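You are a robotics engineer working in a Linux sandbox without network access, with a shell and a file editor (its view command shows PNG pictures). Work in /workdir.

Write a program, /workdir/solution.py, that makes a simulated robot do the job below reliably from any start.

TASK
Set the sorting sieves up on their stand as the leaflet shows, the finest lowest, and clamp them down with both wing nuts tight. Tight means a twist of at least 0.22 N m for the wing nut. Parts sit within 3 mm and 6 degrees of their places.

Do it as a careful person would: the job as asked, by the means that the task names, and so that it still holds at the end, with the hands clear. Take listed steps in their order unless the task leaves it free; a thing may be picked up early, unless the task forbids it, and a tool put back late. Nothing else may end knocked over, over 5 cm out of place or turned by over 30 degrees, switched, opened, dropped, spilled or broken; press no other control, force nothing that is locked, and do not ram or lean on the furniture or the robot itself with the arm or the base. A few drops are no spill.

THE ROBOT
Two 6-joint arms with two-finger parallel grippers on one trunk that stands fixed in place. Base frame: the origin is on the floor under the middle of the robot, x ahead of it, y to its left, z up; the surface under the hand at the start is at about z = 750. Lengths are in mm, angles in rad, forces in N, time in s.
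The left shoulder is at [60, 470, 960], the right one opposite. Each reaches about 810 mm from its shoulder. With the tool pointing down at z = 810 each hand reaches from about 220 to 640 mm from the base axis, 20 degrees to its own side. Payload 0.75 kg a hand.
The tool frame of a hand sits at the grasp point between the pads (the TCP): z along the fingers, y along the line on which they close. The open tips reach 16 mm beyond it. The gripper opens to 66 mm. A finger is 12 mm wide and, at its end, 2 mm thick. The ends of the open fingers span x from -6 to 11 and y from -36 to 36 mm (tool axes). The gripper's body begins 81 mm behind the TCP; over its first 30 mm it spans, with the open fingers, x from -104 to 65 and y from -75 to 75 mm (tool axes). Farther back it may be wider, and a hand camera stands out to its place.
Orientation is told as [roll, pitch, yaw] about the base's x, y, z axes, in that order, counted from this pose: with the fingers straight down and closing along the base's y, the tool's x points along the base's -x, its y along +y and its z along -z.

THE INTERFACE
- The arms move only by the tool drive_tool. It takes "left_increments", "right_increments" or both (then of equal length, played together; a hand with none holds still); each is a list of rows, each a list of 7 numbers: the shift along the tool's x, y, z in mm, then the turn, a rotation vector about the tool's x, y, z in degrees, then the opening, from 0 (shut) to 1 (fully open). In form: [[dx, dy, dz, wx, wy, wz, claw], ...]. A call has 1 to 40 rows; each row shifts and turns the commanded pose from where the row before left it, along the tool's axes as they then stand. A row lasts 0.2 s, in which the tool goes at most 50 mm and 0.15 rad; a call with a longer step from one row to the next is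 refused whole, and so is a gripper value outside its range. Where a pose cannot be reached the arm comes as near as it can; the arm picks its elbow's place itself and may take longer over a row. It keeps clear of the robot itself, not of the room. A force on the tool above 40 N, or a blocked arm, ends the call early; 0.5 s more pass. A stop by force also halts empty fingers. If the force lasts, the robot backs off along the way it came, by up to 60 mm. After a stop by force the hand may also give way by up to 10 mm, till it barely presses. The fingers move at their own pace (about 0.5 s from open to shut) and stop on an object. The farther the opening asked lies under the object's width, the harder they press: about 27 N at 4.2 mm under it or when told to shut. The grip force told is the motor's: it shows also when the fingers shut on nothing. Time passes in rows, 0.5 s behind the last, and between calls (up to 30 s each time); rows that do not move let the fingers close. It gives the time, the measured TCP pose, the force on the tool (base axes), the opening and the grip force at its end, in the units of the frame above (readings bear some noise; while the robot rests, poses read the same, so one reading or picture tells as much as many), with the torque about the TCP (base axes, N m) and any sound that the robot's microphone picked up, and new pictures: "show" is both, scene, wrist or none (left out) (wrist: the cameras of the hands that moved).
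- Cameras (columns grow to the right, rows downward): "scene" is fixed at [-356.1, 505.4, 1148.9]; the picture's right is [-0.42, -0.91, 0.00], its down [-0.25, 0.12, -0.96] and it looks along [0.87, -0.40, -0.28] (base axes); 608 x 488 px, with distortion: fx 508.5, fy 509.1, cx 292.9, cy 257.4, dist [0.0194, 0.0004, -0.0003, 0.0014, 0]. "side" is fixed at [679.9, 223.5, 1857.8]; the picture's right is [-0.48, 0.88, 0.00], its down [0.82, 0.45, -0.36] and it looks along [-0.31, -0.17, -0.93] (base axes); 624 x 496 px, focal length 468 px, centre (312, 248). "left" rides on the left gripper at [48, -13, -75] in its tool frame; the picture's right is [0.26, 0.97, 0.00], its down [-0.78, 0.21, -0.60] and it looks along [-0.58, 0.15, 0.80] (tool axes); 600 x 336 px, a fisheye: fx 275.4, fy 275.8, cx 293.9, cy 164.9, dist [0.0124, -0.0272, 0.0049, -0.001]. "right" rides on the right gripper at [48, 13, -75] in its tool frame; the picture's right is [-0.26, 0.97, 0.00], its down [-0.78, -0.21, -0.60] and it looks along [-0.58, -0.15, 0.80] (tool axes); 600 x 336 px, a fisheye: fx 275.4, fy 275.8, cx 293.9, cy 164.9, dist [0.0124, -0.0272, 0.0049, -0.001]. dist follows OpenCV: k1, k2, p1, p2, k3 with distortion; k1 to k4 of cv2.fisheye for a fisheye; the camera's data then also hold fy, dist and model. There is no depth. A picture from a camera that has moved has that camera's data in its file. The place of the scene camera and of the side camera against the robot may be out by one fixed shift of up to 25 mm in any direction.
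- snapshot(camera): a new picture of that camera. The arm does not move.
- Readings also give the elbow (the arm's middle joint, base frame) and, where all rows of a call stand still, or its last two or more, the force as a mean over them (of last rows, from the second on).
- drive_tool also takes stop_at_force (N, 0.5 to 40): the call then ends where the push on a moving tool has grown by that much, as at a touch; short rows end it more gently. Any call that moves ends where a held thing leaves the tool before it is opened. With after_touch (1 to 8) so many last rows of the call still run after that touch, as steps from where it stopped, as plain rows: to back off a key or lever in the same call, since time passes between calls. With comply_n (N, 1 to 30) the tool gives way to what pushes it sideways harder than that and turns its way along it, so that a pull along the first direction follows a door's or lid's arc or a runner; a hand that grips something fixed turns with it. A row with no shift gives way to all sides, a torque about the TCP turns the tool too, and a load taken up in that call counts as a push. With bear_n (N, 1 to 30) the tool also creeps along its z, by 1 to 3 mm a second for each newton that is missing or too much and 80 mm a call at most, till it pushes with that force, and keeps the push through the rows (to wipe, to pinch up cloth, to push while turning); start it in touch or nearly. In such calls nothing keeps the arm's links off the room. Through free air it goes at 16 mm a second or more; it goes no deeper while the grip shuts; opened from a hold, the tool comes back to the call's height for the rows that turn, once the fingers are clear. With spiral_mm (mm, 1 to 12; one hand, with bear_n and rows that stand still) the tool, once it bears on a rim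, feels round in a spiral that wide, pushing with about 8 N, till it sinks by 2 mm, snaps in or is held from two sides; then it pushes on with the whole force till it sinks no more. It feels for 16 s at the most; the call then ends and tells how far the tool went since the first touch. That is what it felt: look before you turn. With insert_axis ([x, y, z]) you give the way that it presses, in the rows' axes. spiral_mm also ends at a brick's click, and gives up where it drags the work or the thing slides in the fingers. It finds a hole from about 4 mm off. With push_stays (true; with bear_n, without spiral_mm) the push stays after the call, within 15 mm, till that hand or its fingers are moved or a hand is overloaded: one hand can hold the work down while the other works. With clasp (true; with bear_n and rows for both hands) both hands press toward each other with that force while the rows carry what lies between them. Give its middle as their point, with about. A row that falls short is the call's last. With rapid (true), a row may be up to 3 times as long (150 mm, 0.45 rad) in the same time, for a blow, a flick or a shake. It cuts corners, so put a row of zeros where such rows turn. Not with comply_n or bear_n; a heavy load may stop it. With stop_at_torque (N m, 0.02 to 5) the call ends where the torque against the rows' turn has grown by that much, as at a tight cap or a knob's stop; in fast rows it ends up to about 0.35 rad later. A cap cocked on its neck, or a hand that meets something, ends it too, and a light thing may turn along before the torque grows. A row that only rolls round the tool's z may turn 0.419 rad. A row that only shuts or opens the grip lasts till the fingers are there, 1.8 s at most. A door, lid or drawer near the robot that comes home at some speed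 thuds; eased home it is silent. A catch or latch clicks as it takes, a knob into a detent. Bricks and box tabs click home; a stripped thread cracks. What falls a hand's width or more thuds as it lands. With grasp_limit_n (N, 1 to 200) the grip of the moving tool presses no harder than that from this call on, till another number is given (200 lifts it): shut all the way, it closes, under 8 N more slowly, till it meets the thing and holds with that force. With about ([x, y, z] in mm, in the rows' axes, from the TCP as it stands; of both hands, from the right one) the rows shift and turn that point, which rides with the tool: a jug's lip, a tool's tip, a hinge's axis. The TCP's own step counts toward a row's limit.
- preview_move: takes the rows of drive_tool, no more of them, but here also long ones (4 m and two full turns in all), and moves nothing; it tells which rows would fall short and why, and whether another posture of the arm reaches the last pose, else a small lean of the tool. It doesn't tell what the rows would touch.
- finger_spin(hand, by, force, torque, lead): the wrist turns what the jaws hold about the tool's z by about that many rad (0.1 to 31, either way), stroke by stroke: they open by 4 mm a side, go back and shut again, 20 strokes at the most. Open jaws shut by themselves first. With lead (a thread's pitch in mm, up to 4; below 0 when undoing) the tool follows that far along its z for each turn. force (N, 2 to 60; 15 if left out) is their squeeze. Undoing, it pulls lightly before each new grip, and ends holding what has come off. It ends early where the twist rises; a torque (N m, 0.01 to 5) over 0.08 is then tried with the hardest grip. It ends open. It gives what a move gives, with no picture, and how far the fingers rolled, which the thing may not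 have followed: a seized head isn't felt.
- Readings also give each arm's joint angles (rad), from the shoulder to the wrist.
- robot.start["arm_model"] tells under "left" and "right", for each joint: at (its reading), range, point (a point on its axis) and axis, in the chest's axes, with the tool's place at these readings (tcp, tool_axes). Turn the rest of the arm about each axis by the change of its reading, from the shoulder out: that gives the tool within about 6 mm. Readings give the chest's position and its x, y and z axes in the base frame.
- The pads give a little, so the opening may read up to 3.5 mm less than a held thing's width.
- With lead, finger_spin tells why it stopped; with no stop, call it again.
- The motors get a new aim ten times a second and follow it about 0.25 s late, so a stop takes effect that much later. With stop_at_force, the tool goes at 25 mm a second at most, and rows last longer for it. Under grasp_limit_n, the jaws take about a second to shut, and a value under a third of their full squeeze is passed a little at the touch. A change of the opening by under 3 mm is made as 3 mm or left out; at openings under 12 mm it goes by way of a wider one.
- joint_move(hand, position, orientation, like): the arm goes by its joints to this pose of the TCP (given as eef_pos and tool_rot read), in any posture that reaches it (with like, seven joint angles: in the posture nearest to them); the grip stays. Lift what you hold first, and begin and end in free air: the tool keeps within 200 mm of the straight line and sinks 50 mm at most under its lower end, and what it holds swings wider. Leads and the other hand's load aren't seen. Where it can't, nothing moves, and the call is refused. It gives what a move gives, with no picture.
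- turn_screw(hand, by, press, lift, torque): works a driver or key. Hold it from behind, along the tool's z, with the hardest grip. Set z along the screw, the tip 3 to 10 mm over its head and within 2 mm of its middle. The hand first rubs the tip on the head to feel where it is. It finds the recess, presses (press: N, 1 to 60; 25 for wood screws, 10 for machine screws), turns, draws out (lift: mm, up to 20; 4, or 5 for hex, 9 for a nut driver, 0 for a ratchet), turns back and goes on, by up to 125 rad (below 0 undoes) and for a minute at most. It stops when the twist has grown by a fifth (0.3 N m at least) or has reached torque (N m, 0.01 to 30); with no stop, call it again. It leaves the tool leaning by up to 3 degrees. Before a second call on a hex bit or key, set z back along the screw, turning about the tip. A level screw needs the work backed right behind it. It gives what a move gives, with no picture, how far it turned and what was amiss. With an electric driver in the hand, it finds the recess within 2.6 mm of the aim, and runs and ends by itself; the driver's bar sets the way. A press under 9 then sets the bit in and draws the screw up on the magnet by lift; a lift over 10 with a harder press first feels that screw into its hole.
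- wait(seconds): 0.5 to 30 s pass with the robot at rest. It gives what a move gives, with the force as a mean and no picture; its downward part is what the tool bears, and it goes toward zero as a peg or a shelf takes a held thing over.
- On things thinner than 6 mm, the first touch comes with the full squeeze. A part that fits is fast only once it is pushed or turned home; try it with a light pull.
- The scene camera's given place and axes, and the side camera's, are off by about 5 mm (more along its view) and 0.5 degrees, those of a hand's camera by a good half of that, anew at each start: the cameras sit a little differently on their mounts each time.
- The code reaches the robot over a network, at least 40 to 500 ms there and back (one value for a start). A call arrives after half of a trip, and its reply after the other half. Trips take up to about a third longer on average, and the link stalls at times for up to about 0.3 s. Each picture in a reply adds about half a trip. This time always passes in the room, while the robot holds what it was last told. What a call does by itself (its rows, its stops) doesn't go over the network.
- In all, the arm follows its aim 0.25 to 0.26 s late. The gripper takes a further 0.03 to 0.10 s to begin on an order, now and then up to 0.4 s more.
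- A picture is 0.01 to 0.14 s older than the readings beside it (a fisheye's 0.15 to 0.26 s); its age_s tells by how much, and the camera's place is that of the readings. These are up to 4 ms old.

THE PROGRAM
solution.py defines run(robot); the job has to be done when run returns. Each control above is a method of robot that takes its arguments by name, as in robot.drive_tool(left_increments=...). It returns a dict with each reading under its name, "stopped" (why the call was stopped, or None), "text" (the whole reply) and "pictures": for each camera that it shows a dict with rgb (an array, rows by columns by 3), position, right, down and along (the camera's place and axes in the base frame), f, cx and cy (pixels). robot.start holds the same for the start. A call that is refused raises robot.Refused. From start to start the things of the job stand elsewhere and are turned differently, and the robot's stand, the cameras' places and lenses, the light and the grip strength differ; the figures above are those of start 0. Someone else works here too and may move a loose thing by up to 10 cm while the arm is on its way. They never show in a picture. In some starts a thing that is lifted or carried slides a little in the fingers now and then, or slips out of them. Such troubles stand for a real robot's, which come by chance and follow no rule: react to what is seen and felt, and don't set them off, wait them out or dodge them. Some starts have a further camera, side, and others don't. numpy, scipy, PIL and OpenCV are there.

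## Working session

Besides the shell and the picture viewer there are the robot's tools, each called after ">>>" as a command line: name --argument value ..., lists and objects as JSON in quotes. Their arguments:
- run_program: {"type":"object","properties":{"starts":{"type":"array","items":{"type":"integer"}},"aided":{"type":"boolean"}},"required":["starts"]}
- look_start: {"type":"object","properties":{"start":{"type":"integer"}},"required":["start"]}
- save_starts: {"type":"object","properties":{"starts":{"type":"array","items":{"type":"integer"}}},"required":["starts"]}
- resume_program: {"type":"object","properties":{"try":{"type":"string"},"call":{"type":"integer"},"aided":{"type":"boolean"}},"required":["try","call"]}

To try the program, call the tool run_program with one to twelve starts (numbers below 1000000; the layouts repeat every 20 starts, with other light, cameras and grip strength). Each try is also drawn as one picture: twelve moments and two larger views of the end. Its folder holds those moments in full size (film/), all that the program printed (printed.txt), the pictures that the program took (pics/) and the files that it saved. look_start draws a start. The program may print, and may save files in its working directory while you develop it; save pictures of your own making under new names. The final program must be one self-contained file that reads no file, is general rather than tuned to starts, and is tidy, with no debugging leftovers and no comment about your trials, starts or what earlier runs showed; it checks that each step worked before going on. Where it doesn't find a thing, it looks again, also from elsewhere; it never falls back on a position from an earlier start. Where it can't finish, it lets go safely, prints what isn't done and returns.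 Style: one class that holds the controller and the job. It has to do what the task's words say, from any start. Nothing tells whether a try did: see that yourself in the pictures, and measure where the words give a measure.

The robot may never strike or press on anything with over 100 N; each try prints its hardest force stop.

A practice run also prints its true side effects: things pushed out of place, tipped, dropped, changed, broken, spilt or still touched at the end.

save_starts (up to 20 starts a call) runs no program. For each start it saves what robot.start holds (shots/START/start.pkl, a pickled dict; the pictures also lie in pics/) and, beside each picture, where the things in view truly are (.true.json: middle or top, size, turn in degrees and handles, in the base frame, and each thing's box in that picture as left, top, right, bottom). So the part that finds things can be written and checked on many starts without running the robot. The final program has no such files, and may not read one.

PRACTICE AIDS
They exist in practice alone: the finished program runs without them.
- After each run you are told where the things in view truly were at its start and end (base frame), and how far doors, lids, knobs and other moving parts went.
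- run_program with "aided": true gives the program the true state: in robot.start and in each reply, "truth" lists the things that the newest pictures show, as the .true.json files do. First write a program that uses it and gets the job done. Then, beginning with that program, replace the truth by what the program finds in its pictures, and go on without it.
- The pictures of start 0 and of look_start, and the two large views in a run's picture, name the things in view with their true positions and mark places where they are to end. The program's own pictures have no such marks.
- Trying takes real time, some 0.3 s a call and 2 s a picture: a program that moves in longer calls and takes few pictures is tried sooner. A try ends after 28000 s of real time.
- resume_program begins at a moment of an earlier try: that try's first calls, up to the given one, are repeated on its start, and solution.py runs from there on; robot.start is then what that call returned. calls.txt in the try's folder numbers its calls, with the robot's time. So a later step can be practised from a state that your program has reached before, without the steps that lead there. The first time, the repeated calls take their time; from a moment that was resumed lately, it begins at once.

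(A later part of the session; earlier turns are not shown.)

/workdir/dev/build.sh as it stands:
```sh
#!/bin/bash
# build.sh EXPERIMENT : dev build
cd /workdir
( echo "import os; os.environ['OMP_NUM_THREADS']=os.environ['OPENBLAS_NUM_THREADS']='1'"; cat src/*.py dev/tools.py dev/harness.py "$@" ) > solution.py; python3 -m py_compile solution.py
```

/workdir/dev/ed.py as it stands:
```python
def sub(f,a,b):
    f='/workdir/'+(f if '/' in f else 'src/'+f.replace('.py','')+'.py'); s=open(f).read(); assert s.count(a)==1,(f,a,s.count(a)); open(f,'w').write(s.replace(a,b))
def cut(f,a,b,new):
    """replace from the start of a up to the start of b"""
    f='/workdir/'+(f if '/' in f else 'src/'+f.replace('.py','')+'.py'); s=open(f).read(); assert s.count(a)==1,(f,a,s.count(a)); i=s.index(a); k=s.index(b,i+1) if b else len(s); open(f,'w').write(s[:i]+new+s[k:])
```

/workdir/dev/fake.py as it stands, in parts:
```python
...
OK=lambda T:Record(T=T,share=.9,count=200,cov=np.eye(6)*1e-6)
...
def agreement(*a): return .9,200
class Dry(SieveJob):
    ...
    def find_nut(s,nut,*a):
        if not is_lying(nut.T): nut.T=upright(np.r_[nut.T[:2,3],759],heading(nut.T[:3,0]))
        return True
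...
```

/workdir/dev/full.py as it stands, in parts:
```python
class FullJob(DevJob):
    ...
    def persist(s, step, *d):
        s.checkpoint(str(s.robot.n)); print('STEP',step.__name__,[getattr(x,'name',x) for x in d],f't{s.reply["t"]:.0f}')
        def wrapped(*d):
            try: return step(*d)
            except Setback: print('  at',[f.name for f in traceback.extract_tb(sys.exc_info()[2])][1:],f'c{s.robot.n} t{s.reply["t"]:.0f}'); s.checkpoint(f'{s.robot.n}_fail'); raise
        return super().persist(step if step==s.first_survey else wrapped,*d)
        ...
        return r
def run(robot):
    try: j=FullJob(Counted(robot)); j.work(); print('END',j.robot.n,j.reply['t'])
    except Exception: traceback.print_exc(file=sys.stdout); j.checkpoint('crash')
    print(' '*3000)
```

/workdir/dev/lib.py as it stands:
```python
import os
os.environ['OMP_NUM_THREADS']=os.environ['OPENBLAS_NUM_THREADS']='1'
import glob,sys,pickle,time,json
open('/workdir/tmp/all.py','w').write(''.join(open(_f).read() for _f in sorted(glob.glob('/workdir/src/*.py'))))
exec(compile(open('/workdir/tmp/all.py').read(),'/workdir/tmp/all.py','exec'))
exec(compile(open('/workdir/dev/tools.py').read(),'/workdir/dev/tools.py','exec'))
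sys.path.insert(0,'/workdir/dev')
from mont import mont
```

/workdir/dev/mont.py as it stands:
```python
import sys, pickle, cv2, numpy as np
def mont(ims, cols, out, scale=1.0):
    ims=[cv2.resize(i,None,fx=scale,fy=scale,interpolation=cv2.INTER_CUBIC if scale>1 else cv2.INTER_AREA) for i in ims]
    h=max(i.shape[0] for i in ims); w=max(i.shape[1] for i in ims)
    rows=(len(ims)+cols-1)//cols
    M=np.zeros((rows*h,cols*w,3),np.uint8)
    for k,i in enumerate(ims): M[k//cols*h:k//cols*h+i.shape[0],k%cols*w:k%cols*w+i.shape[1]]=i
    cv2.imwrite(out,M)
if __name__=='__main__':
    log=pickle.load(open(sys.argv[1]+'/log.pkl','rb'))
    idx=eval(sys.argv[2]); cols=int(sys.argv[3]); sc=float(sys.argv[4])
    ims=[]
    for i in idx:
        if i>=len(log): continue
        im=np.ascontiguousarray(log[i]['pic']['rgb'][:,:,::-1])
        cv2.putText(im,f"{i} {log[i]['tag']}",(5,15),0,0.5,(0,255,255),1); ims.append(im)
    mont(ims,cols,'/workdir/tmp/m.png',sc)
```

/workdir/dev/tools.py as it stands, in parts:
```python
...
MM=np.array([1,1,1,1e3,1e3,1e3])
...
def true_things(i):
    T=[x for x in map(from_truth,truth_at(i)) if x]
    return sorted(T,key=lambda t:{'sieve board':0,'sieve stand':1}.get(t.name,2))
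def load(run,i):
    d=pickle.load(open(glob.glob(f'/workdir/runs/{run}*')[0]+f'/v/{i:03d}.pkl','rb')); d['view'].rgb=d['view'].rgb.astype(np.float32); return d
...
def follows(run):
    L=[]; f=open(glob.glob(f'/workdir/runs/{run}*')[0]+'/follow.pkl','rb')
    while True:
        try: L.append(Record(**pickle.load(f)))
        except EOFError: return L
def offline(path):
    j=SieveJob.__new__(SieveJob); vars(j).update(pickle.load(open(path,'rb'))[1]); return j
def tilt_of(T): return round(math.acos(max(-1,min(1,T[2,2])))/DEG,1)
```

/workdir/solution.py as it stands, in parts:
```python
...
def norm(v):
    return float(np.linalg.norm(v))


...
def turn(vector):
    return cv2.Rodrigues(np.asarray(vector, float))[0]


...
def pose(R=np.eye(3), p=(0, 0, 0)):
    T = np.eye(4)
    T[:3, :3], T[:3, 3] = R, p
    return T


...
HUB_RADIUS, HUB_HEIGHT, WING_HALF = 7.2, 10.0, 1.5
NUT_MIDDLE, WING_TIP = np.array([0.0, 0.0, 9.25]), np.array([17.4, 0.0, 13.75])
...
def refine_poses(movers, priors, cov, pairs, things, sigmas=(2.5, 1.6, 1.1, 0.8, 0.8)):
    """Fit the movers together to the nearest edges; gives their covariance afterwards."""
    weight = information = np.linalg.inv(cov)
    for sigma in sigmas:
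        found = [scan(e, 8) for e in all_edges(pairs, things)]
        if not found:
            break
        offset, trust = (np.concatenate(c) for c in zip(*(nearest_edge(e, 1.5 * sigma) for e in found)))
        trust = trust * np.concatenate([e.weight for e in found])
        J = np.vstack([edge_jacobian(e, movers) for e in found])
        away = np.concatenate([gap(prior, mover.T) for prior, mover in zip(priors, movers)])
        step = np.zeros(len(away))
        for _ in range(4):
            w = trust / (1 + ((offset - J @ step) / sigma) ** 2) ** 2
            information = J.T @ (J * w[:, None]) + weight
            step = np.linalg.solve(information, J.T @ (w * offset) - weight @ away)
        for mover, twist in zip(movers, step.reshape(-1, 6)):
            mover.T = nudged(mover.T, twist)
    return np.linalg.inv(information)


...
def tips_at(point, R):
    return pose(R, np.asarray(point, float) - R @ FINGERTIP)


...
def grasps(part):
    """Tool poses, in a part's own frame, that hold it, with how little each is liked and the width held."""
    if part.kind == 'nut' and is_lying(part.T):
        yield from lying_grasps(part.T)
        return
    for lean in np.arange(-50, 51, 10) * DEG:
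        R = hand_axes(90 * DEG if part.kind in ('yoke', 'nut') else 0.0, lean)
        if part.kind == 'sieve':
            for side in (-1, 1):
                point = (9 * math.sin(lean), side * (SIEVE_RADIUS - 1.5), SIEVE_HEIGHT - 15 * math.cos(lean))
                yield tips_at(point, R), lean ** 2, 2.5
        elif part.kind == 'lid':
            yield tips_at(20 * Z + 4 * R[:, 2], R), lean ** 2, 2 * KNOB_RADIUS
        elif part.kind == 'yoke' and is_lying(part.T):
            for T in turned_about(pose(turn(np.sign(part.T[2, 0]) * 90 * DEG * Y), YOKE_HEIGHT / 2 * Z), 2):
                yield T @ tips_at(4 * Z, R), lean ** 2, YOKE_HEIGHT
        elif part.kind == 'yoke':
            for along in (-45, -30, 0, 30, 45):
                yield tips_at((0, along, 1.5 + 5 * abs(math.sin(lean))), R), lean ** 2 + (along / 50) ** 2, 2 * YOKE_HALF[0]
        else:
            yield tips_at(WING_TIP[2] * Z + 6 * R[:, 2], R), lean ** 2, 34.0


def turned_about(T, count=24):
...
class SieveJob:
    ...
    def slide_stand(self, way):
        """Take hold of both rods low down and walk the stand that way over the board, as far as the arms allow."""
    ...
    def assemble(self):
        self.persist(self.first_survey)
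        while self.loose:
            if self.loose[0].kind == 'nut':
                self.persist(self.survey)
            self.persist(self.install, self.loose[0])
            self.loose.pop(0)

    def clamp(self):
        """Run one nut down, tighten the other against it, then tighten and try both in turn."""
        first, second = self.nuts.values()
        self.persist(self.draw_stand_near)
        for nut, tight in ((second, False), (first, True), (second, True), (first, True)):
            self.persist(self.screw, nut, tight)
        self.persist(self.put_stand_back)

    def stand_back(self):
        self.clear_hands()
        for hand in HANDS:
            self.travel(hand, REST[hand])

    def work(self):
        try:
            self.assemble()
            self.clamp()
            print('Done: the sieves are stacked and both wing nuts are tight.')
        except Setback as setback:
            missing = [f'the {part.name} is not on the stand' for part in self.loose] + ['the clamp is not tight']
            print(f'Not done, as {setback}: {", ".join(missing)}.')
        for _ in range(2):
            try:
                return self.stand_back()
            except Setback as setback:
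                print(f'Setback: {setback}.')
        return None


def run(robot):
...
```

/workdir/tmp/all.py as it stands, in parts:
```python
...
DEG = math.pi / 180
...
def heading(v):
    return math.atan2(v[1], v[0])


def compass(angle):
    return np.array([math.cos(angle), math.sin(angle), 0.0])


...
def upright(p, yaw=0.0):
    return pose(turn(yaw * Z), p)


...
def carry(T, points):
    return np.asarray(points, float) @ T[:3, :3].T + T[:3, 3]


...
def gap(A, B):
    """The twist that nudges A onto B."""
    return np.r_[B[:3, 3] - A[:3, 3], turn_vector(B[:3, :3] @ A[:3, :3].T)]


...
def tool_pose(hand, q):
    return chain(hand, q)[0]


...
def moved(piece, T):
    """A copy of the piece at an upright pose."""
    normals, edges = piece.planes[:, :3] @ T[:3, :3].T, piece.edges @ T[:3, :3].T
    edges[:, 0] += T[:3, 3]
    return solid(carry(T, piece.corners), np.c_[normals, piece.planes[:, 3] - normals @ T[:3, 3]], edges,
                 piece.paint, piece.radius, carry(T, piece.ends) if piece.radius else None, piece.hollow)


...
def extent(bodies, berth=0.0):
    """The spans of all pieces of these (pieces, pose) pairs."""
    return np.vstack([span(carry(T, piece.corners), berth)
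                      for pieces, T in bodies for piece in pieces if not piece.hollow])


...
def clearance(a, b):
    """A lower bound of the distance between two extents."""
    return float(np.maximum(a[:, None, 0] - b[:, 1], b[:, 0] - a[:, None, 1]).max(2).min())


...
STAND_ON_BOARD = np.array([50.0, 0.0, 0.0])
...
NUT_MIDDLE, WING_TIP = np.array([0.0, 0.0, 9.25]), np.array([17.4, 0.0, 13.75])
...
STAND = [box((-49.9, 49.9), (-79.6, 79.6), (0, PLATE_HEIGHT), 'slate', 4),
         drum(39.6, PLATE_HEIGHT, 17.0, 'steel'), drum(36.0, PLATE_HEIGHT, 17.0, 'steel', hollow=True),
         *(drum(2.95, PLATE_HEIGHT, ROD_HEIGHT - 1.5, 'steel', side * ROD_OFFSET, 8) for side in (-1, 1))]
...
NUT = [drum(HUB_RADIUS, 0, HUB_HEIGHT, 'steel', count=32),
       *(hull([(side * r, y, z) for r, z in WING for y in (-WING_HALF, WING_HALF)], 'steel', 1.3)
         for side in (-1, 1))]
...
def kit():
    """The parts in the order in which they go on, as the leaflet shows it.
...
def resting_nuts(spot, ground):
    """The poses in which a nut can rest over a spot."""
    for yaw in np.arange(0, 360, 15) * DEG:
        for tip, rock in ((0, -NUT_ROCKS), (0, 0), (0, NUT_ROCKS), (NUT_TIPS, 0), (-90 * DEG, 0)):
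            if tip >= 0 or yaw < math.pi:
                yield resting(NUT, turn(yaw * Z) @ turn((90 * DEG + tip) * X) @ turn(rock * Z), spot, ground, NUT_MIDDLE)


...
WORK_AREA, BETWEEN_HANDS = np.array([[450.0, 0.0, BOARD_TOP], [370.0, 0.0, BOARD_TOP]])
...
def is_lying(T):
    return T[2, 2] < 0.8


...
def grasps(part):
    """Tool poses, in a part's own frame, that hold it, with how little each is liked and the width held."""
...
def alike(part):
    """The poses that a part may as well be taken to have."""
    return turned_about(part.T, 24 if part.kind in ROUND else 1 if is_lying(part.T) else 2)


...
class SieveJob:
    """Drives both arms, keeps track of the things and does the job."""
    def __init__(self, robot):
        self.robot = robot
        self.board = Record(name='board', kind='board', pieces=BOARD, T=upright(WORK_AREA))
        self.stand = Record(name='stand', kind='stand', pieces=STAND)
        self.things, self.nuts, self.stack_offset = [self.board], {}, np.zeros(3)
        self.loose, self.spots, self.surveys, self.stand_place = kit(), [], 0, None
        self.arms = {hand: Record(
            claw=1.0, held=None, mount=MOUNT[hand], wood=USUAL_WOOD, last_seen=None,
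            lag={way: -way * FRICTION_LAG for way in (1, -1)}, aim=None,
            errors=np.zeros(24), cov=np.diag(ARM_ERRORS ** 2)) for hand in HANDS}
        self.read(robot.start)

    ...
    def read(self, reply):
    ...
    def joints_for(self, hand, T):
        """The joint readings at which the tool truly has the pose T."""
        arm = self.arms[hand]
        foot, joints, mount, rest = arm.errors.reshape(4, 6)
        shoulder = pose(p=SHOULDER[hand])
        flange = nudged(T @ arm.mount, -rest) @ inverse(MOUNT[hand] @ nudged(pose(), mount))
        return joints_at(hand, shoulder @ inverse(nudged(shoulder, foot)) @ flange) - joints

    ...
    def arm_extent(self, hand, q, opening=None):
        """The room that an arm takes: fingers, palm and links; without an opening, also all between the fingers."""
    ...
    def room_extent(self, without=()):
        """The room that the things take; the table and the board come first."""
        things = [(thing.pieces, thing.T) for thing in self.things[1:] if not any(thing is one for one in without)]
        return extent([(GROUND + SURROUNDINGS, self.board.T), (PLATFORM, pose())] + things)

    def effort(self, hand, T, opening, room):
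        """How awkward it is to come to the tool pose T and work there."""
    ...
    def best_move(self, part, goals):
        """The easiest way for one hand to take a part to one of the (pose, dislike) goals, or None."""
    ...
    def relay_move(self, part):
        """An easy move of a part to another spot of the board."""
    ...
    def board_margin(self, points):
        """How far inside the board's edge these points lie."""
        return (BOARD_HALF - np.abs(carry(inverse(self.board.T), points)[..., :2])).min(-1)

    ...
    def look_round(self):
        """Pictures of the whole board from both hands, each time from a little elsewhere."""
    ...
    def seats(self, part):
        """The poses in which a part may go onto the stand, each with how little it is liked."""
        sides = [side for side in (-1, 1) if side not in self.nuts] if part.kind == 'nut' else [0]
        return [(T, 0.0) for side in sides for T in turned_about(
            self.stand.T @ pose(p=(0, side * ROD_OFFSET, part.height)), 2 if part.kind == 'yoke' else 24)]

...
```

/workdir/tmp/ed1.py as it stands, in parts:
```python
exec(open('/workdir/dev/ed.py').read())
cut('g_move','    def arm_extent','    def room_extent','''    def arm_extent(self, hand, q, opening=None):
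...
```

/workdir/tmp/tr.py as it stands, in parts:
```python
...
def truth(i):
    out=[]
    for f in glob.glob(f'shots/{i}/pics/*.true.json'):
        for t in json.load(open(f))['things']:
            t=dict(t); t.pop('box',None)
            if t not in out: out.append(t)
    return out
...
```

```bash
cd /workdir; for s in 61 54; do grep "STAND slide" runs/034_start$s/printed.txt | sed 's/array//g; s/STAND slide_stand//' | awk 'NR%2==1' | cut -c1-170; echo; done; cat > tmp/t1.py <<'E'
exec(open('/workdir/dev/lib.py').read())
for s in (61,54):
  F=[f for f in follows(f'034_start{s}') if f.who=='glide' and not f.learn]
  for f in F[::3]: print(f.hand,round(f.t),(gap(tool_pose(f.hand,f.path[-1]),tool_pose(f.hand,f.q))*MM).round(),((f.q-f.path[-1])*1e3).round())
E
python3 tmp/t1.py
```

```text
   [48.7  1.1] 1.4 [([574, 81, 838], -89, 0), ([525, 80, 754], -90, 0)] [([17., -9., -8.]), ([-6., -6.,  1.])]
   [33.3  1.4] 2.8 [([559, 81, 838], -87, 0), ([524, 80, 754], -90, 0)] [([17., -6., -7.]), ([14., 14., -6.])]
   [16.1  1.1] 2.7 [([542, 81, 838], -87, 0), ([524, 79, 754], -90, 0)] [([17., -7., -8.]), ([12., 13., -7.])]
   [-0.6  0.5] 2.8 [([526, 80, 838], -87, 0), ([523, 79, 754], -90, 0)] [([15., -7., -7.]), ([11., 13., -6.])]
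   [-17.2   0.6] 3.0 [([509, 80, 838], -87, 0), ([521, 79, 754], -90, 0)] [([15., -7., -7.]), ([10., 11., -5.])]
   [-33.8   0.3] 3.5 [([493, 80, 838], -86, 0), ([521, 79, 754], -90, 0)] [([10., -5., -9.]), ([10., 13., -7.])]
   [-50.8   0.5] 3.1 [([476, 80, 838], -86, 0), ([520, 79, 754], -90, 0)] [([14., -6., -8.]), ([10., 12., -6.])]
   [-49.6  -0.6] 2.5 [([471, 77, 838], -88, 0), ([519, 78, 754], -90, 0)] [([-20.,  12.,  11.]), ([-8., -9.,  3.])]
   [-40.5  -0.8] 1.5 [([479, 77, 838], -90, 0), ([522, 78, 754], -90, 0)] [([-23.,  14.,  11.]), ([-12., -10.,   6.])]
   [-26.6  -1. ] 1.6 [([492, 75, 838], -90, 0), ([525, 77, 754], -90, 0)] [([-24.,  10.,  10.]), ([-13.,  -8.,   5.])]
   [-10.   -0.8] 1.2 [([509, 76, 838], -91, 0), ([529, 78, 754], -90, 0)] [([-22.,   8.,   6.]), ([-14.,  -8.,   4.])]
   [ 6.8 -0.8] 0.7 [([526, 76, 838], -91, 0), ([532, 78, 754], -90, 0)] [([-20.,   7.,   5.]), ([-16., -11.,   1.])]
   [23.2 -0.5] 0.8 [([542, 78, 838], -91, 0), ([533, 77, 754], -90, 0)] [([-21.,   6.,   2.]), ([-13.,  -8.,   3.])]
   [35.   2.8] 1.8 [([554, 82, 838], -90, 0), ([534, 78, 754], -90, 0)] [([-20.,   6.,   2.]), ([-18., -11.,   2.])]

   [48.9  0.8] 1.1 [([574, 31, 838], -89, 0), ([525, 30, 754], -90, 0)] [([ 19., -10.,  -4.]), ([-7., -6.,  3.])]
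   [33.1  1.4] 1.2 [([559, 31, 838], -88, 0), ([522, 30, 754], -90, 0)] [([17., -9., -4.]), ([11.,  9., -6.])]
   [16.4  1.3] 0.8 [([542, 32, 838], -88, 0), ([520, 30, 754], -90, 0)] [([18., -9.,  0.]), ([10., 10., -6.])]
   [-0.7  1.2] 0.4 [([526, 31, 838], -88, 0), ([517, 30, 754], -90, 0)] [([16., -9., -0.]), ([ 9.,  8., -5.])]
   [-16.8   1.4] 0.5 [([510, 32, 838], -88, 0), ([515, 30, 754], -90, 0)] [([14., -8., -0.]), ([ 9., 10., -6.])]
   [-33.6   2.1] 0.9 [([493, 32, 838], -88, 0), ([514, 30, 754], -90, 0)] [([16., -9., -1.]), ([ 7.,  9., -7.])]
   [-51.1   2.3] 0.7 [([476, 32, 838], -88, 0), ([511, 29, 754], -90, 0)] [([15., -9.,  0.]), ([ 8.,  8., -7.])]

left 760 [ 5.  1.  1. -4. -6. 11.] [  4.   5. -12.  -2.  -5.  -3.]
right 764 [  8.  -3.   2.   7. -15.  -7.] [-10.   3.  -6. -15. -12.   9.]
left 768 [ 5.  1.  1. -7. -7. 13.] [  6.   5.  -7. -15.  -6.   8.]
right 771 [ 9. -4.  2.  7. -7. -9.] [-15.   3.  -7.  -1.  -7.  -4.]
left 775 [ 5.  2.  1. -8. -4. 13.] [  8.   4.  -7. -15.  -0.   9.]
right 1040 [ 1.  2.  6. 12. -9. -5.] [ 1. -5. -6. -4.  6.  8.]
left 1410 [ -8.  -0.   1.   4.   6. -22.] [ -5. -12.  17.  10.  12.   3.]
right 1414 [-18.   7.  -3. -14.  21.  34.] [24. -7. 16. -4. 19.  4.]
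left 1419 [-17.  -8.  -6.   8.  29. -45.] [-22.   1.  14.  14.  25.  -4.]
right 1424 [-18.  10.  -4. -14.  23.  37.] [26. -1.  7. -1. 24.  2.]
left 1428 [-14.  -7.  -8.  11.  28. -31.] [-18.   3.  18.   8.  14.  -2.]
left 1169 [  6.   1.   1.  -2. -10.  19.] [  2.   3.  -8.   2. -15. -10.]
right 1174 [  6.  -3.   1.   5. -12.  -5.] [-11.   3.  -4. -11. -12.   5.]
left 1178 [  7.   2.   1.  -2. -11.  23.] [  6.   4.  -8.  -3. -17.  -4.]
right 1182 [ 8. -3.  1.  5. -7. -4.] [-14.   5.  -9.   2.  -7. -10.]
left 1186 [ 8.  4.  0.  2. -9. 26.] [  8.   2.  -5.  -1. -18.  -8.]
right 1485 [ 1.  0.  5.  3. -7. -2.] [ 1. -9.  2. -6.  2.  6.]
```

```bash
cd /workdir; cat dev/fake.py | cut -c1-240; cat dev/dry.sh; cat > tmp/t1.py <<'E'
exec(open('/workdir/dev/lib.py').read())
import re
s=64; d=f'/workdir/runs/034_start{s}'; L=open(d+'/printed.txt').read().split('\n'); j=offline(d+'/ck_360_fail.pkl'); nut=j.loose[0]
for k,l in enumerate(L):
    if l.startswith('  NUT 0.4'):
        V=[load(f'034_start{s}',int(re.search(r'#(\d+)',x)[1]))['view'] for x in L[k-2:k]]
        spot=np.array([float(x) for x in re.search(r'\[(.*?)\]',l)[1].split()]); 
        if spot[0]>600: spot=np.array([649,198,763.])
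        f=j.find_nut(nut,spot,V); print(l[:50],'->',round(f.share,2),carry(nut.T,NUT_MIDDLE),heading(nut.T[:3,0])/DEG,[round(v.fit.share,2) for v in V],[agreement([(v,nut)],j.things) for v in V])
E
python3 tmp/t1.py
```

```text
# offline dry run with perfect kinematics and no vision: python3 dev/fake.py "[layouts]" [clamp]
exec(open('/workdir/dev/lib.py').read())
class Fake:
    class Refused(Exception): pass
    def __init__(s,i):
        s.start=pickle.load(open(f'/workdir/shots/{i}/start.pkl','rb')); s.r=dict(s.start); s.cmd={}; s.t=0; s.n=0; s.width=lambda h:0
    def show(s,h,claw=None):
        q=joints_at(h,s.cmd[h]); T=tool_pose(h,q+sag(h,q)); s.n+=1
        s.r[h+'_eef_pos']=T[:3,3]; s.r[h+'_tool_rot']=Rotation.from_matrix(T[:3,:3]@hand_axes(0.)).as_euler('xyz'); s.r['stopped']=None; s.r['t']=s.t
        if claw is not None: s.r[h+'_grip_width']=claw*66 if claw>0 else s.width(h)
        return dict(s.r)
    def joint_move(s,hand,position,orientation):
        s.cmd[hand]=pose(Rotation.from_euler('xyz',orientation).as_matrix()@hand_axes(0.),position); return s.show(hand)
    def drive_tool(s,left_increments=None,right_increments=None,stop_at_torque=None,grasp_limit_n=None):
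        h,rows=('left',left_increments) if left_increments else ('right',right_increments)
        for r in rows: s.cmd[h]=s.cmd[h]@pose(turn(np.array(r[3:6])*DEG),r[:3])
        s.t+=.2*len(rows)+.8; return s.show(h,rows[-1][6])
    def snapshot(s,camera): s.t+=1.5; return s.start
FRICTION_LAG*=0
OK=lambda T:Record(T=T,share=.9,count=200,cov=np.eye(6)*1e-6)
def fit_pose(m,*a): return OK(m.T)
def refine_poses(*a): pass
def agreement(*a): return .9,200
class Dry(SieveJob):
    def locate(s,v,drift=0): v.fit=OK(v.T); return v
    def first_survey(s):
        for h in HANDS: s.take_over(h); s.glide(h,FIRST_LOOK[h]); s.picture(h)
        T=true_things(s.i); s.board.T,s.stand.T=T[0].T,T[1].T; s.things=[s.board,s.stand]; rng=np.random.default_rng(s.i+SEED)
        for p in s.loose:
            t=next(t for t in T if t.name==p.name); T.remove(t) if False else setattr(t,'name','used'); p.T=t.T; s.things.append(p)
            if p.kind=='nut' and t.truth['tilt']>30:
                t=t.truth; p.T=resting(NUT,turn((t['yaw']*DEG+rng.integers(2)*math.pi)*Z)@turn(90*DEG*X)@turn(rng.choice([-1,1])*NUT_ROCKS*Z),t['centre'],759 if t['centre'][2]>762 else 750,NUT_MIDDLE)
        s.look_round()
    def survey(s): s.look_round()
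    def seek_nut(s,nut): s.close_ups(carry(nut.T,NUT_MIDDLE))
    def find_nut(s,nut,*a):
        if not is_lying(nut.T): nut.T=upright(np.r_[nut.T[:2,3],759],heading(nut.T[:3,0]))
        return True
    def pick(s,p,m): print(f' {p.name[:2]}{p.name.split()[1][0]}:{m.hand[0]}{m.effort:.1f}',end=''); super().pick(p,m)
    def see_wings(s,hand,nut):
        global best_fit
        yaw=heading(nut.T[:3,0])-nut.pushed; best_fit=lambda n,*a:OK(upright(n.T[:3,3],yaw)); super().see_wings(hand,nut); s.nut=nut
    def torque(s,h): return .1+max(0,(s.nut.turned+s.nut.pushed)/math.tau-6)*3
    def turning_posture(s,nut):
        h,q=super().turning_posture(nut); print(f' T{h[0]}{180-tilt_of(s.tool(h,q)):.0f}/{q[2]:.2f}',end=''); return h,q
    def slide_stand(s,way): super().slide_stand(way); print(' slid',way[:2].round(),end='')
    def persist(s,step,*a):
        try: step(*a)
        except Setback: print(' AT',[f.name for f in traceback.extract_tb(sys.exc_info()[2])][1:]); raise
    def reach_for(s,h,hold,o):
        s.rod=o>0; super().reach_for(h,hold,o); print(f' r{180-tilt_of(s.tool(h)):.0f}',end='')
SEED=int(os.environ.get('SEED',0))
for i in eval(sys.argv[1]):
    r=Fake(i); j=Dry(r); j.i=i; j.rod=None; t0=time.time(); print(i,end=':')
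    r.width=lambda h: j.arms[h].width if j.rod is None else 5.5*j.rod
    j.work(); print('   ',r.n,'calls',round(r.t),'s; cpu',round(time.time()-t0),flush=True)
cd /workdir; (python3 dev/fake.py "${1:-[1,4,5,7,8,12,13,14,16,17]}" > tmp/f1.txt 2>&1 & python3 dev/fake.py "${2:-[0,2,3,6,9,10,11,15,18,19]}" > tmp/f2.txt 2>&1; wait); cat tmp/f1.txt tmp/f2.txt | grep -v calls | sed 's/Done: the sieves.*/ DONE/; s/: the [a-z]* [a-z]* is not on.*//' | cut -c1-260
  NUT 0.43/221 [653.5 197.  756.5] 49 [-0.09  0.82 -> 0.66 [655.36 200.05 756.42] 78.52347021609694 [np.float64(0.68), np.float64(0.57)] [(np.float64(0.6548615132691786), 115), (np.float64(0.6729925155524281), 101)]
  NUT 0.44/230 [ 357.3 -306.7  759.2] 74 [0. 0. 1. -> 0.41 [ 357.9  -303.23  759.21] 72.6835752392406 [np.float64(0.71), np.float64(0.78)] [(np.float64(0.5847807420853347), 117), (np.float64(0.22925099171891777), 114)]
  NUT 0.46/217 [652.6 199.9 756.5] 60 [-0.02  0.83 -> 0.64 [655.36 199.9  756.44] 78.53747247951773 [np.float64(0.71), np.float64(0.58)] [(np.float64(0.6214445691669872), 115), (np.float64(0.6511422232671528), 101)]
```

```bash
cd /workdir; python3 - <<'E'
exec(open('/workdir/dev/ed.py').read())
sub('dev/fake.py',"        return True\n    def pick","        return OK(nut.T)\n    def pick")
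sub('dev/fake.py',"        s.look_round()\n    def survey","        s.look_round(); s.stand_place=s.stand.T[:3,3]\n    def survey")
E
time SEED=1 bash dev/dry.sh; grep calls tmp/f1.txt | head -4
```

```text
1: cap:r1.8 cap:l1.3 fis:l1.1 mes:l1.6 cos:l0.7 sil:l0.9 cly:l2.1 win:r1.9 win:l1.0 win:r0.6 win:r1.5 r44 r40 slid [-110.   -0.] Tl18/0.86 r52 Tl7/1.16 r32 Tl18/0.88 r56 Tl6/1.15 r32 r44 r48 slid [110.  -0.] DONE
4: cap:r2.0 fis:l1.3 mes:l1.4 cos:l0.9 sil:l1.1 cly:l2.1 win:l1.1 win:l0.8 win:r0.7 win:r1.1 r44 r40 slid [-110.   -0.] Tr17/0.87 r36 Tl11/1.03 r32 Tr17/0.88 r36 Tl11/1.05 r32 r44 r44 slid [110.   0.] DONE
5: cap:r0.6 fis:r1.1 mes:r0.4 cos:l1.0 sil:l1.2 cly:r1.4 win:l1.7 win:l1.6 win:r1.3 win:r0.4 r44 r44 slid [-60.  -0.] Tr4/1.20 r40 Tr16/0.91 r52 Tr4/1.21 r32 Tr16/0.93 r52 r40 r44 slid [42.  0.] DONE
7: cap:r1.1 fis:r1.3 mes:r0.5 cos:l1.2 sil:l1.4 cly:r1.5 win:r1.9 win:r1.0 win:r2.2 win:r0.8 r44 r44 slid [-110.   -0.] Tr14/0.94 r52 Tr4/1.28 r36 Tr14/0.96 r52 Tr4/1.29 r32 r44 r44 slid [110.  -0.] DONE
8: cap:r1.7 fis:l1.7 mes:r1.1 cos:l1.3 sil:l1.4 cly:r2.2 win:r1.2 win:r0.9 win:r1.0 win:r1.6 r44 r48 slid [-110.   -0.] Tl16/0.90 r36 Tr12/1.01 r32 Tl16/0.92 r32 Tr12/1.02 r32 r44 r44 slid [110.  -0.] DONE
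12: cap:r1.1 fis:l1.1 mes:r0.6 cos:l0.7 sil:l0.9 cly:r1.5 win:r2.3 win:r1.0 win:r0.8 win:r1.7 win:r0.9 Tl17/0.87 r36 Tr13/0.98 r36 Tl17/0.89 r32 Tr13/1.00 r32 DONE
13: cap:r0.7 fis:r0.3 mes:r0.3 cos:l1.1 sil:l1.3 cly:r1.3 win:r1.6 win:r1.9 win:r0.5 Tr10/1.07 r48 Tr4/1.42 r32 Tr10/1.09 r52 Tr4/1.43 r32 DONE
14: cap:r2.2 fis:l1.2 mes:r1.5 cos:l0.9 sil:l1.1 cly:r3.9 cly:r3.0 win:l1.1 win:l0.8 win:r8.2 win:r0.6 win:r1.1 r44 r40 slid [-110.   -0.] Tr17/0.87 r36 Tl11/1.03 r32 Tr17/0.88 r36 Tl11/1.05 r32 r44 r44 slid [110.   0.] DONE
16: cap:r1.1 fis:r1.4 mes:r0.6 cos:r0.6 sil:r2.7 cly:r1.6 win:r0.5 win:r0.6 win:r0.9 r48 r40 slid [-105.   -0.] Tr14/0.95 r52 Tr4/1.22 r36 Tr14/0.97 r52 Tr4/1.23 r32 r52 r44 slid [105.   0.] DONE
17: cap:r0.8 fis:r1.2 mes:r0.4 cos:l1.0 sil:l1.2 cly:r1.4 win:r3.1 win:r0.9 win:r0.5 win:r0.6 win:r0.6 r44 r44 slid [-60.  -0.] Tr16/0.91 r52 Tr4/1.20 r32 Tr16/0.93 r52 Tr4/1.21 r32 r40 r44 slid [42.  0.] DONE
0: cap:r1.1 fis:l1.2 mes:r0.5 cos:l0.7 sil:l0.9 cly:r1.5 win:r1.5 win:r0.7 win:r2.4 win:r0.8 Tl17/0.87 r36 Tr13/0.98 r36 Tl17/0.89 r32 Tr13/1.00 r32 DONE
2: cap:r1.1 fis:l1.1 mes:r0.6 cos:l0.7 sil:l0.9 cly:r1.6 win:r4.1 win:r1.8 win:r0.5 win:r1.6 win:r0.8 Tl17/0.87 r36 Tr13/0.98 r36 Tl17/0.89 r32 Tr13/1.00 r32 DONE
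3: cap:r1.5 fis:l1.2 mes:l1.0 cos:l0.7 sil:l0.8 cly:l1.7 win:r0.7 win:r0.8 win:l1.2 win:l0.7 r44 r40 slid [-90.  -0.] Tl8/1.10 r36 Tr14/0.94 r36 Tl8/1.12 r32 Tr14/0.96 r36 r40 r44 slid [90. -0.] DONE
6: cap:r1.1 fis:r1.2 mes:r0.5 cos:l1.2 sil:l1.4 cly:r1.5 win:r1.6 win:r0.5 win:r1.1 win:r0.8 r44 r44 slid [-110.   -0.] Tr14/0.94 r52 Tr4/1.28 r36 Tr14/0.96 r52 Tr4/1.29 r32 r44 r44 slid [110.  -0.] DONE
9: cap:r1.1 fis:l1.2 mes:r0.5 cos:l0.7 sil:l0.9 cly:r1.5 win:l2.2 win:l0.8 win:l0.5 win:r2.2 win:r0.4 Tr13/0.98 r36 Tl17/0.87 r32 Tr13/1.00 r36 Tl17/0.89 r32 DONE
10: cap:r1.5 fis:l1.2 mes:r1.1 cos:l0.6 sil:l0.9 cly:l1.6 win:l2.4 win:l0.9 win:l0.6 win:r0.8 win:r0.7 r44 r40 slid [-90.  -0.] Tr14/0.94 r36 Tl8/1.10 r32 Tr14/0.96 r36 Tl8/1.12 r32 r40 r44 slid [90.  0.] DONE
11: cap:r1.1 fis:l1.1 mes:r0.5 cos:l0.7 sil:l0.9 cly:r1.5 win:l3.3 win:l1.0 win:l0.6 win:r0.7 win:r0.4 Tr13/0.98 r36 Tl17/0.87 r32 Tr13/1.00 r36 Tl17/0.89 r32 DONE
15: cap:r1.1 fis:l1.1 mes:r0.6 cos:l0.7 sil:l0.9 cly:r1.5 win:r3.0 win:r0.7 win:r0.5 win:r0.6 win:r0.8 Tl17/0.87 r36 Tr13/0.98 r36 Tl17/0.89 r32 Tr13/1.00 r32 DONE
18: cap:r1.1 fis:l1.1 mes:r0.5 cos:l0.7 sil:l0.9 cly:r1.7 win:r1.2 win:r1.0 win:r0.7 win:r0.8 Tl17/0.87 r36 Tr13/0.98 r36 Tl17/0.89 r36 Tr13/1.00 r32 DONE
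19: cap:r1.1 fis:l1.2 mes:r0.5 cos:l0.7 sil:l0.9 cly:r1.5 win:r1.1 win:r0.9 win:r0.8 Tl17/0.87 r36 Tr13/0.98 r36 Tl17/0.89 r36 Tr13/1.00 r32 DONE
    549 calls 1631 s; cpu 25
    558 calls 1663 s; cpu 23
    524 calls 1606 s; cpu 26
    539 calls 1613 s; cpu 25
real	4m57.395s
user	8m41.487s
sys	0m27.770s
```

```bash
cd /workdir; cat > tmp/t_mc.py <<'E'
exec(open('/workdir/dev/lib.py').read())
rng=np.random.default_rng(int(sys.argv[2])); n=bad=0; cases=[]
for i in eval(sys.argv[1]):
    st=pickle.load(open(f'/workdir/shots/{i}/start.pkl','rb'))
    j=SieveJob(Record(start=st,snapshot=lambda camera:st)); j.things=true_things(i); j.board,j.stand=j.things[:2]; j.nuts={}
    K={p.name:p for p in kit()}
    for p in j.things[2:]:
        T=p.T; vars(p).update(vars(K[p.name])); p.T=T
        if p.kind!='nut': j.stand.pieces=j.stand.pieces+[moved(x,upright([0,0,p.height])) for x in p.pieces]
    nuts=[p for p in j.things[2:] if p.kind=='nut']
    for p in nuts*3:
        j.things=j.things[:2]+[p]
        while True:
            c=np.array(p.truth['centre'])+rng.uniform(20,100)*compass(rng.uniform(0,7)); m=j.board_margin(c)
            P=list(resting_nuts(c,759 if m>0 else 750)); p.T=P[rng.integers(len(P))]
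            if clearance(extent([(NUT,p.T)]),j.room_extent([p])[1:])>2 and not 0<m<8: break
        n+=1
        try:
            if is_lying(p.T) or not j.best_move(p,j.seats(p)): j.relay_move(p)
        except Setback: bad+=1; cases.append((i,p.T)); print(i,'board',j.board.T[:2,3].round(),'local',(c-j.board.T[:3,3])[:2].round(),'head',round(heading(p.T[:3,2])/DEG),'tilt',tilt_of(p.T),'free %.0f'%clearance(extent([(NUT,p.T)]),j.room_extent([p])[2:]),flush=True)
print(bad,n); pickle.dump(cases,open(f'/workdir/tmp/mc{sys.argv[2]}.pkl','wb'))
E
timeout 500 python3 tmp/t_mc.py "range(0,10)" 1 > tmp/a.txt & timeout 500 python3 tmp/t_mc.py "range(10,20)" 2; wait; cat tmp/a.txt; for s in 53 61 64; do grep -A12 "no longer where it was" runs/034_start$s/printed.txt | grep -m2 "medium\|fine\|spots" | cut -c1-200; done
```

```text
13 board [ 375. -120.] local [  70. -108.] head 180 tilt 90.0 free 11
17 board [425. -70.] local [-173. -256.] head 0 tilt 0.0 free 30
17 board [425. -70.] local [  28. -213.] head 0 tilt 0.0 free 75
18 board [425. -20.] local [ 65. -98.] head -135 tilt 90.0 free 6
4 60
0 60
Setback: the medium sieve is no longer where it was.
    medium sieve [ 336.8 -341.7  759.4] 0.1 0.90/788 [([337, -340, 776], -40, 0, [759, 793])]
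    spots [array([462., -68.]), array([350., 590.]), array([356.,  76.]), array([ 444., -350.])] [([463, -68, 768], 77, 0, [759, 778]), ([575, 22, 919], 130, 0, [910, 928])]
    spots [array([644., 380.]), array([644., 276.]), array([644., 192.]), array([644., 240.])] [([554, 140, 913], 6, 0, [904, 923]), ([554, 24, 913], 69, 0, [904, 922])]
Setback: the fine sieve is no longer where it was.
    fine sieve [519.2 169.1 759. ] 0.2 0.91/846 [([517, 169, 776], -83, 0, [759, 793])]
```

```bash
cd /workdir; sed -n '1,10p' tmp/t_mc.py | sed 's/eval(sys.argv\[1\])/[17]/; s/int(sys.argv\[2\])/0/' > tmp/t1.py; cat >> tmp/t1.py <<'E'
p=nuts[0]; j.things=j.things[:2]+[p]
for i,T in pickle.load(open('/workdir/tmp/mc2.pkl','rb'))[1:3]:
    p.T=T; print(T[:3,3],heading(T[:3,0])/DEG); room=j.room_extent([p])
    for g,d,w in list(grasps(p))[3:8]:
        for S in alike(p):
            q=j.joints_for('right',S@g); a=j.arm_extent('right',q,42); print(q,round(j.effort('right',S@g,42,room),1),[round(clearance(a,room[k:k+1])) for k in range(7)])
E
python3 tmp/t1.py
```

```text
[ 252.32 -326.39  750.  ] 165.0
[0.39 0.15 2.71 1.35 0.28 0.91] inf [6, 32, 206, 81, 417, 605, -13]
[ 0.8   0.35  2.29 -0.23  0.83 -0.33] inf [6, 27, 187, 157, 322, 482, 0]
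[0.52 0.14 2.63 0.46 0.28 1.91] inf [7, 31, 201, 89, 402, 588, -10]
[ 0.73  0.26  2.4  -0.16  0.64 -0.44] inf [7, 29, 190, 142, 340, 507, -3]
[0.63 0.17 2.53 0.   0.44 2.46] inf [8, 30, 196, 98, 387, 574, -7]
[ 0.65  0.18  2.51 -0.    0.45 -0.66] inf [8, 30, 195, 129, 359, 530, -6]
[ 0.72  0.24  2.43 -0.17  0.63  2.69] inf [7, 30, 191, 109, 373, 556, -5]
[ 0.55  0.14  2.61  0.44  0.29 -1.17] inf [7, 30, 200, 111, 381, 553, -9]
[ 0.78  0.33  2.31 -0.24  0.82  2.81] inf [6, 27, 187, 124, 360, 540, -2]
[ 0.42  0.14  2.7   1.29  0.28 -2.14] inf [6, 32, 205, 92, 405, 579, -11]
[ 453.09 -283.06  759.  ] 0.0
[ 0.59  0.69  1.55 -0.32  1.13 -0.81] inf [15, 9, -2, 143, 175, 395, 80]
[0.28 0.53 1.86 0.52 0.72 1.46] inf [15, 9, -2, 14, 275, 519, 80]
[ 0.52  0.62  1.64 -0.18  0.98 -0.94] inf [16, 10, -2, 127, 197, 420, 80]
[0.36 0.54 1.81 0.24 0.75 1.76] inf [16, 10, -2, 35, 258, 502, 80]
[ 0.45  0.57  1.72 -0.    0.85 -1.12] inf [17, 11, -2, 113, 220, 443, 80]
[0.44 0.56 1.74 0.   0.84 2.01] inf [17, 11, -2, 61, 242, 486, 80]
[ 0.37  0.54  1.79  0.24  0.76 -1.36] inf [16, 10, -2, 96, 246, 467, 80]
[ 0.51  0.61  1.66 -0.19  0.97  2.19] inf [16, 10, -2, 82, 227, 470, 80]
[ 0.29  0.53  1.85  0.52  0.73 -1.66] inf [15, 9, -2, 62, 271, 493, 80]
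[ 0.58  0.67  1.57 -0.32  1.12  2.32] inf [15, 9, -2, 105, 212, 453, 80]
```

```bash
cd /workdir; python3 - <<'E'
exec(open('/workdir/dev/ed.py').read())
sub('e_plan','''            yield tips_at(WING_TIP[2] * Z + 6 * R[:, 2], R), lean ** 2, 34.0
''','''            yield tips_at(WING_TIP[2] * Z + 6 * R[:, 2], R), lean ** 2, 34.0
            yield pose(turn(90 * DEG * Z)) @ tips_at(6.5 * Z + 4 * R[:, 2], R), 8 + lean ** 2, 2 * HUB_RADIUS
''')
cut('m_run','    def clamp(self):','    def stand_back','''    def clamp(self):
        """Run one nut down, tighten the other against it, then tighten and try both in turn."""
        first, second = self.nuts.values()
        self.persist(self.draw_stand_near)
        for nut, tight in ((second, False), (first, True), (second, True), (first, True)):
            self.persist(self.screw, nut, tight)

''')
cut('m_run','    def work(self):','def run(robot)','''    def work(self):
        undone = []
        try:
            self.assemble()
            self.clamp()
        except Setback:
            undone += [f'the {part.name} is not on the stand' for part in self.loose] + ['the clamp is not tight']
        for step, failure in ((self.put_stand_back, 'the stand is not back in its place'), (self.stand_back, 'the hands are not clear')):
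            try:
                self.persist(step)
            except Setback:
                undone.append(failure)
        print(f'Not done: {", ".join(undone)}.' if undone else 'Done: the sieves are stacked and both wing nuts are tight.')


''')
sub('j_stand','''        for _ in range(4):
            way = self.stand_place - self.stand.T[:3, 3]
            if norm(way) < 32:
                return
            self.slide_stand(way)
''','''        for _ in range(4):
            if self.stand_place is None or norm(self.stand_place - self.stand.T[:3, 3]) < 32:
                return
            self.slide_stand(self.stand_place - self.stand.T[:3, 3])
''')
E
timeout 200 bash dev/dry.sh "[17]" "[2]"; bash dev/build.sh dev/full.py; grep -n "mont\b" solution.py | head -3
```

```text
17: cap:r0.8 fis:r1.2 mes:r0.4 cos:l1.0 sil:l1.2 cly:r1.4 win:r12.4 win:r0.9 win:r0.8 win:r0.7 win:r0.7 r44 r44 slid [-60.  -0.] Tr16/0.91 r52 Tr4/1.20 r32 Tr16/0.93 r52 Tr4/1.21 r32 r40 r44 slid [42.  0.] DONE
2: cap:r1.1 fis:l1.1 mes:r0.6 cos:l0.7 sil:l0.9 cly:r1.6 win:r4.1 win:r1.8 win:r0.5 win:r1.6 win:r0.8 Tl17/0.87 r36 Tr13/0.98 r36 Tl17/0.89 r32 Tr13/1.00 r32 DONE
```

```bash
cd /workdir; python3 - <<'E'
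exec(open('/workdir/dev/ed.py').read())
sub('f_core',"kind='stand', pieces=STAND)","kind='stand', pieces=STAND, T=upright(WORK_AREA + STAND_ON_BOARD))")
sub('f_core',"self.stack_offset = [self.board], {}","self.stack_offset = [self.board, self.stand], {}")
E
bash dev/build.sh dev/full.py; echo built
```

```text
built
```

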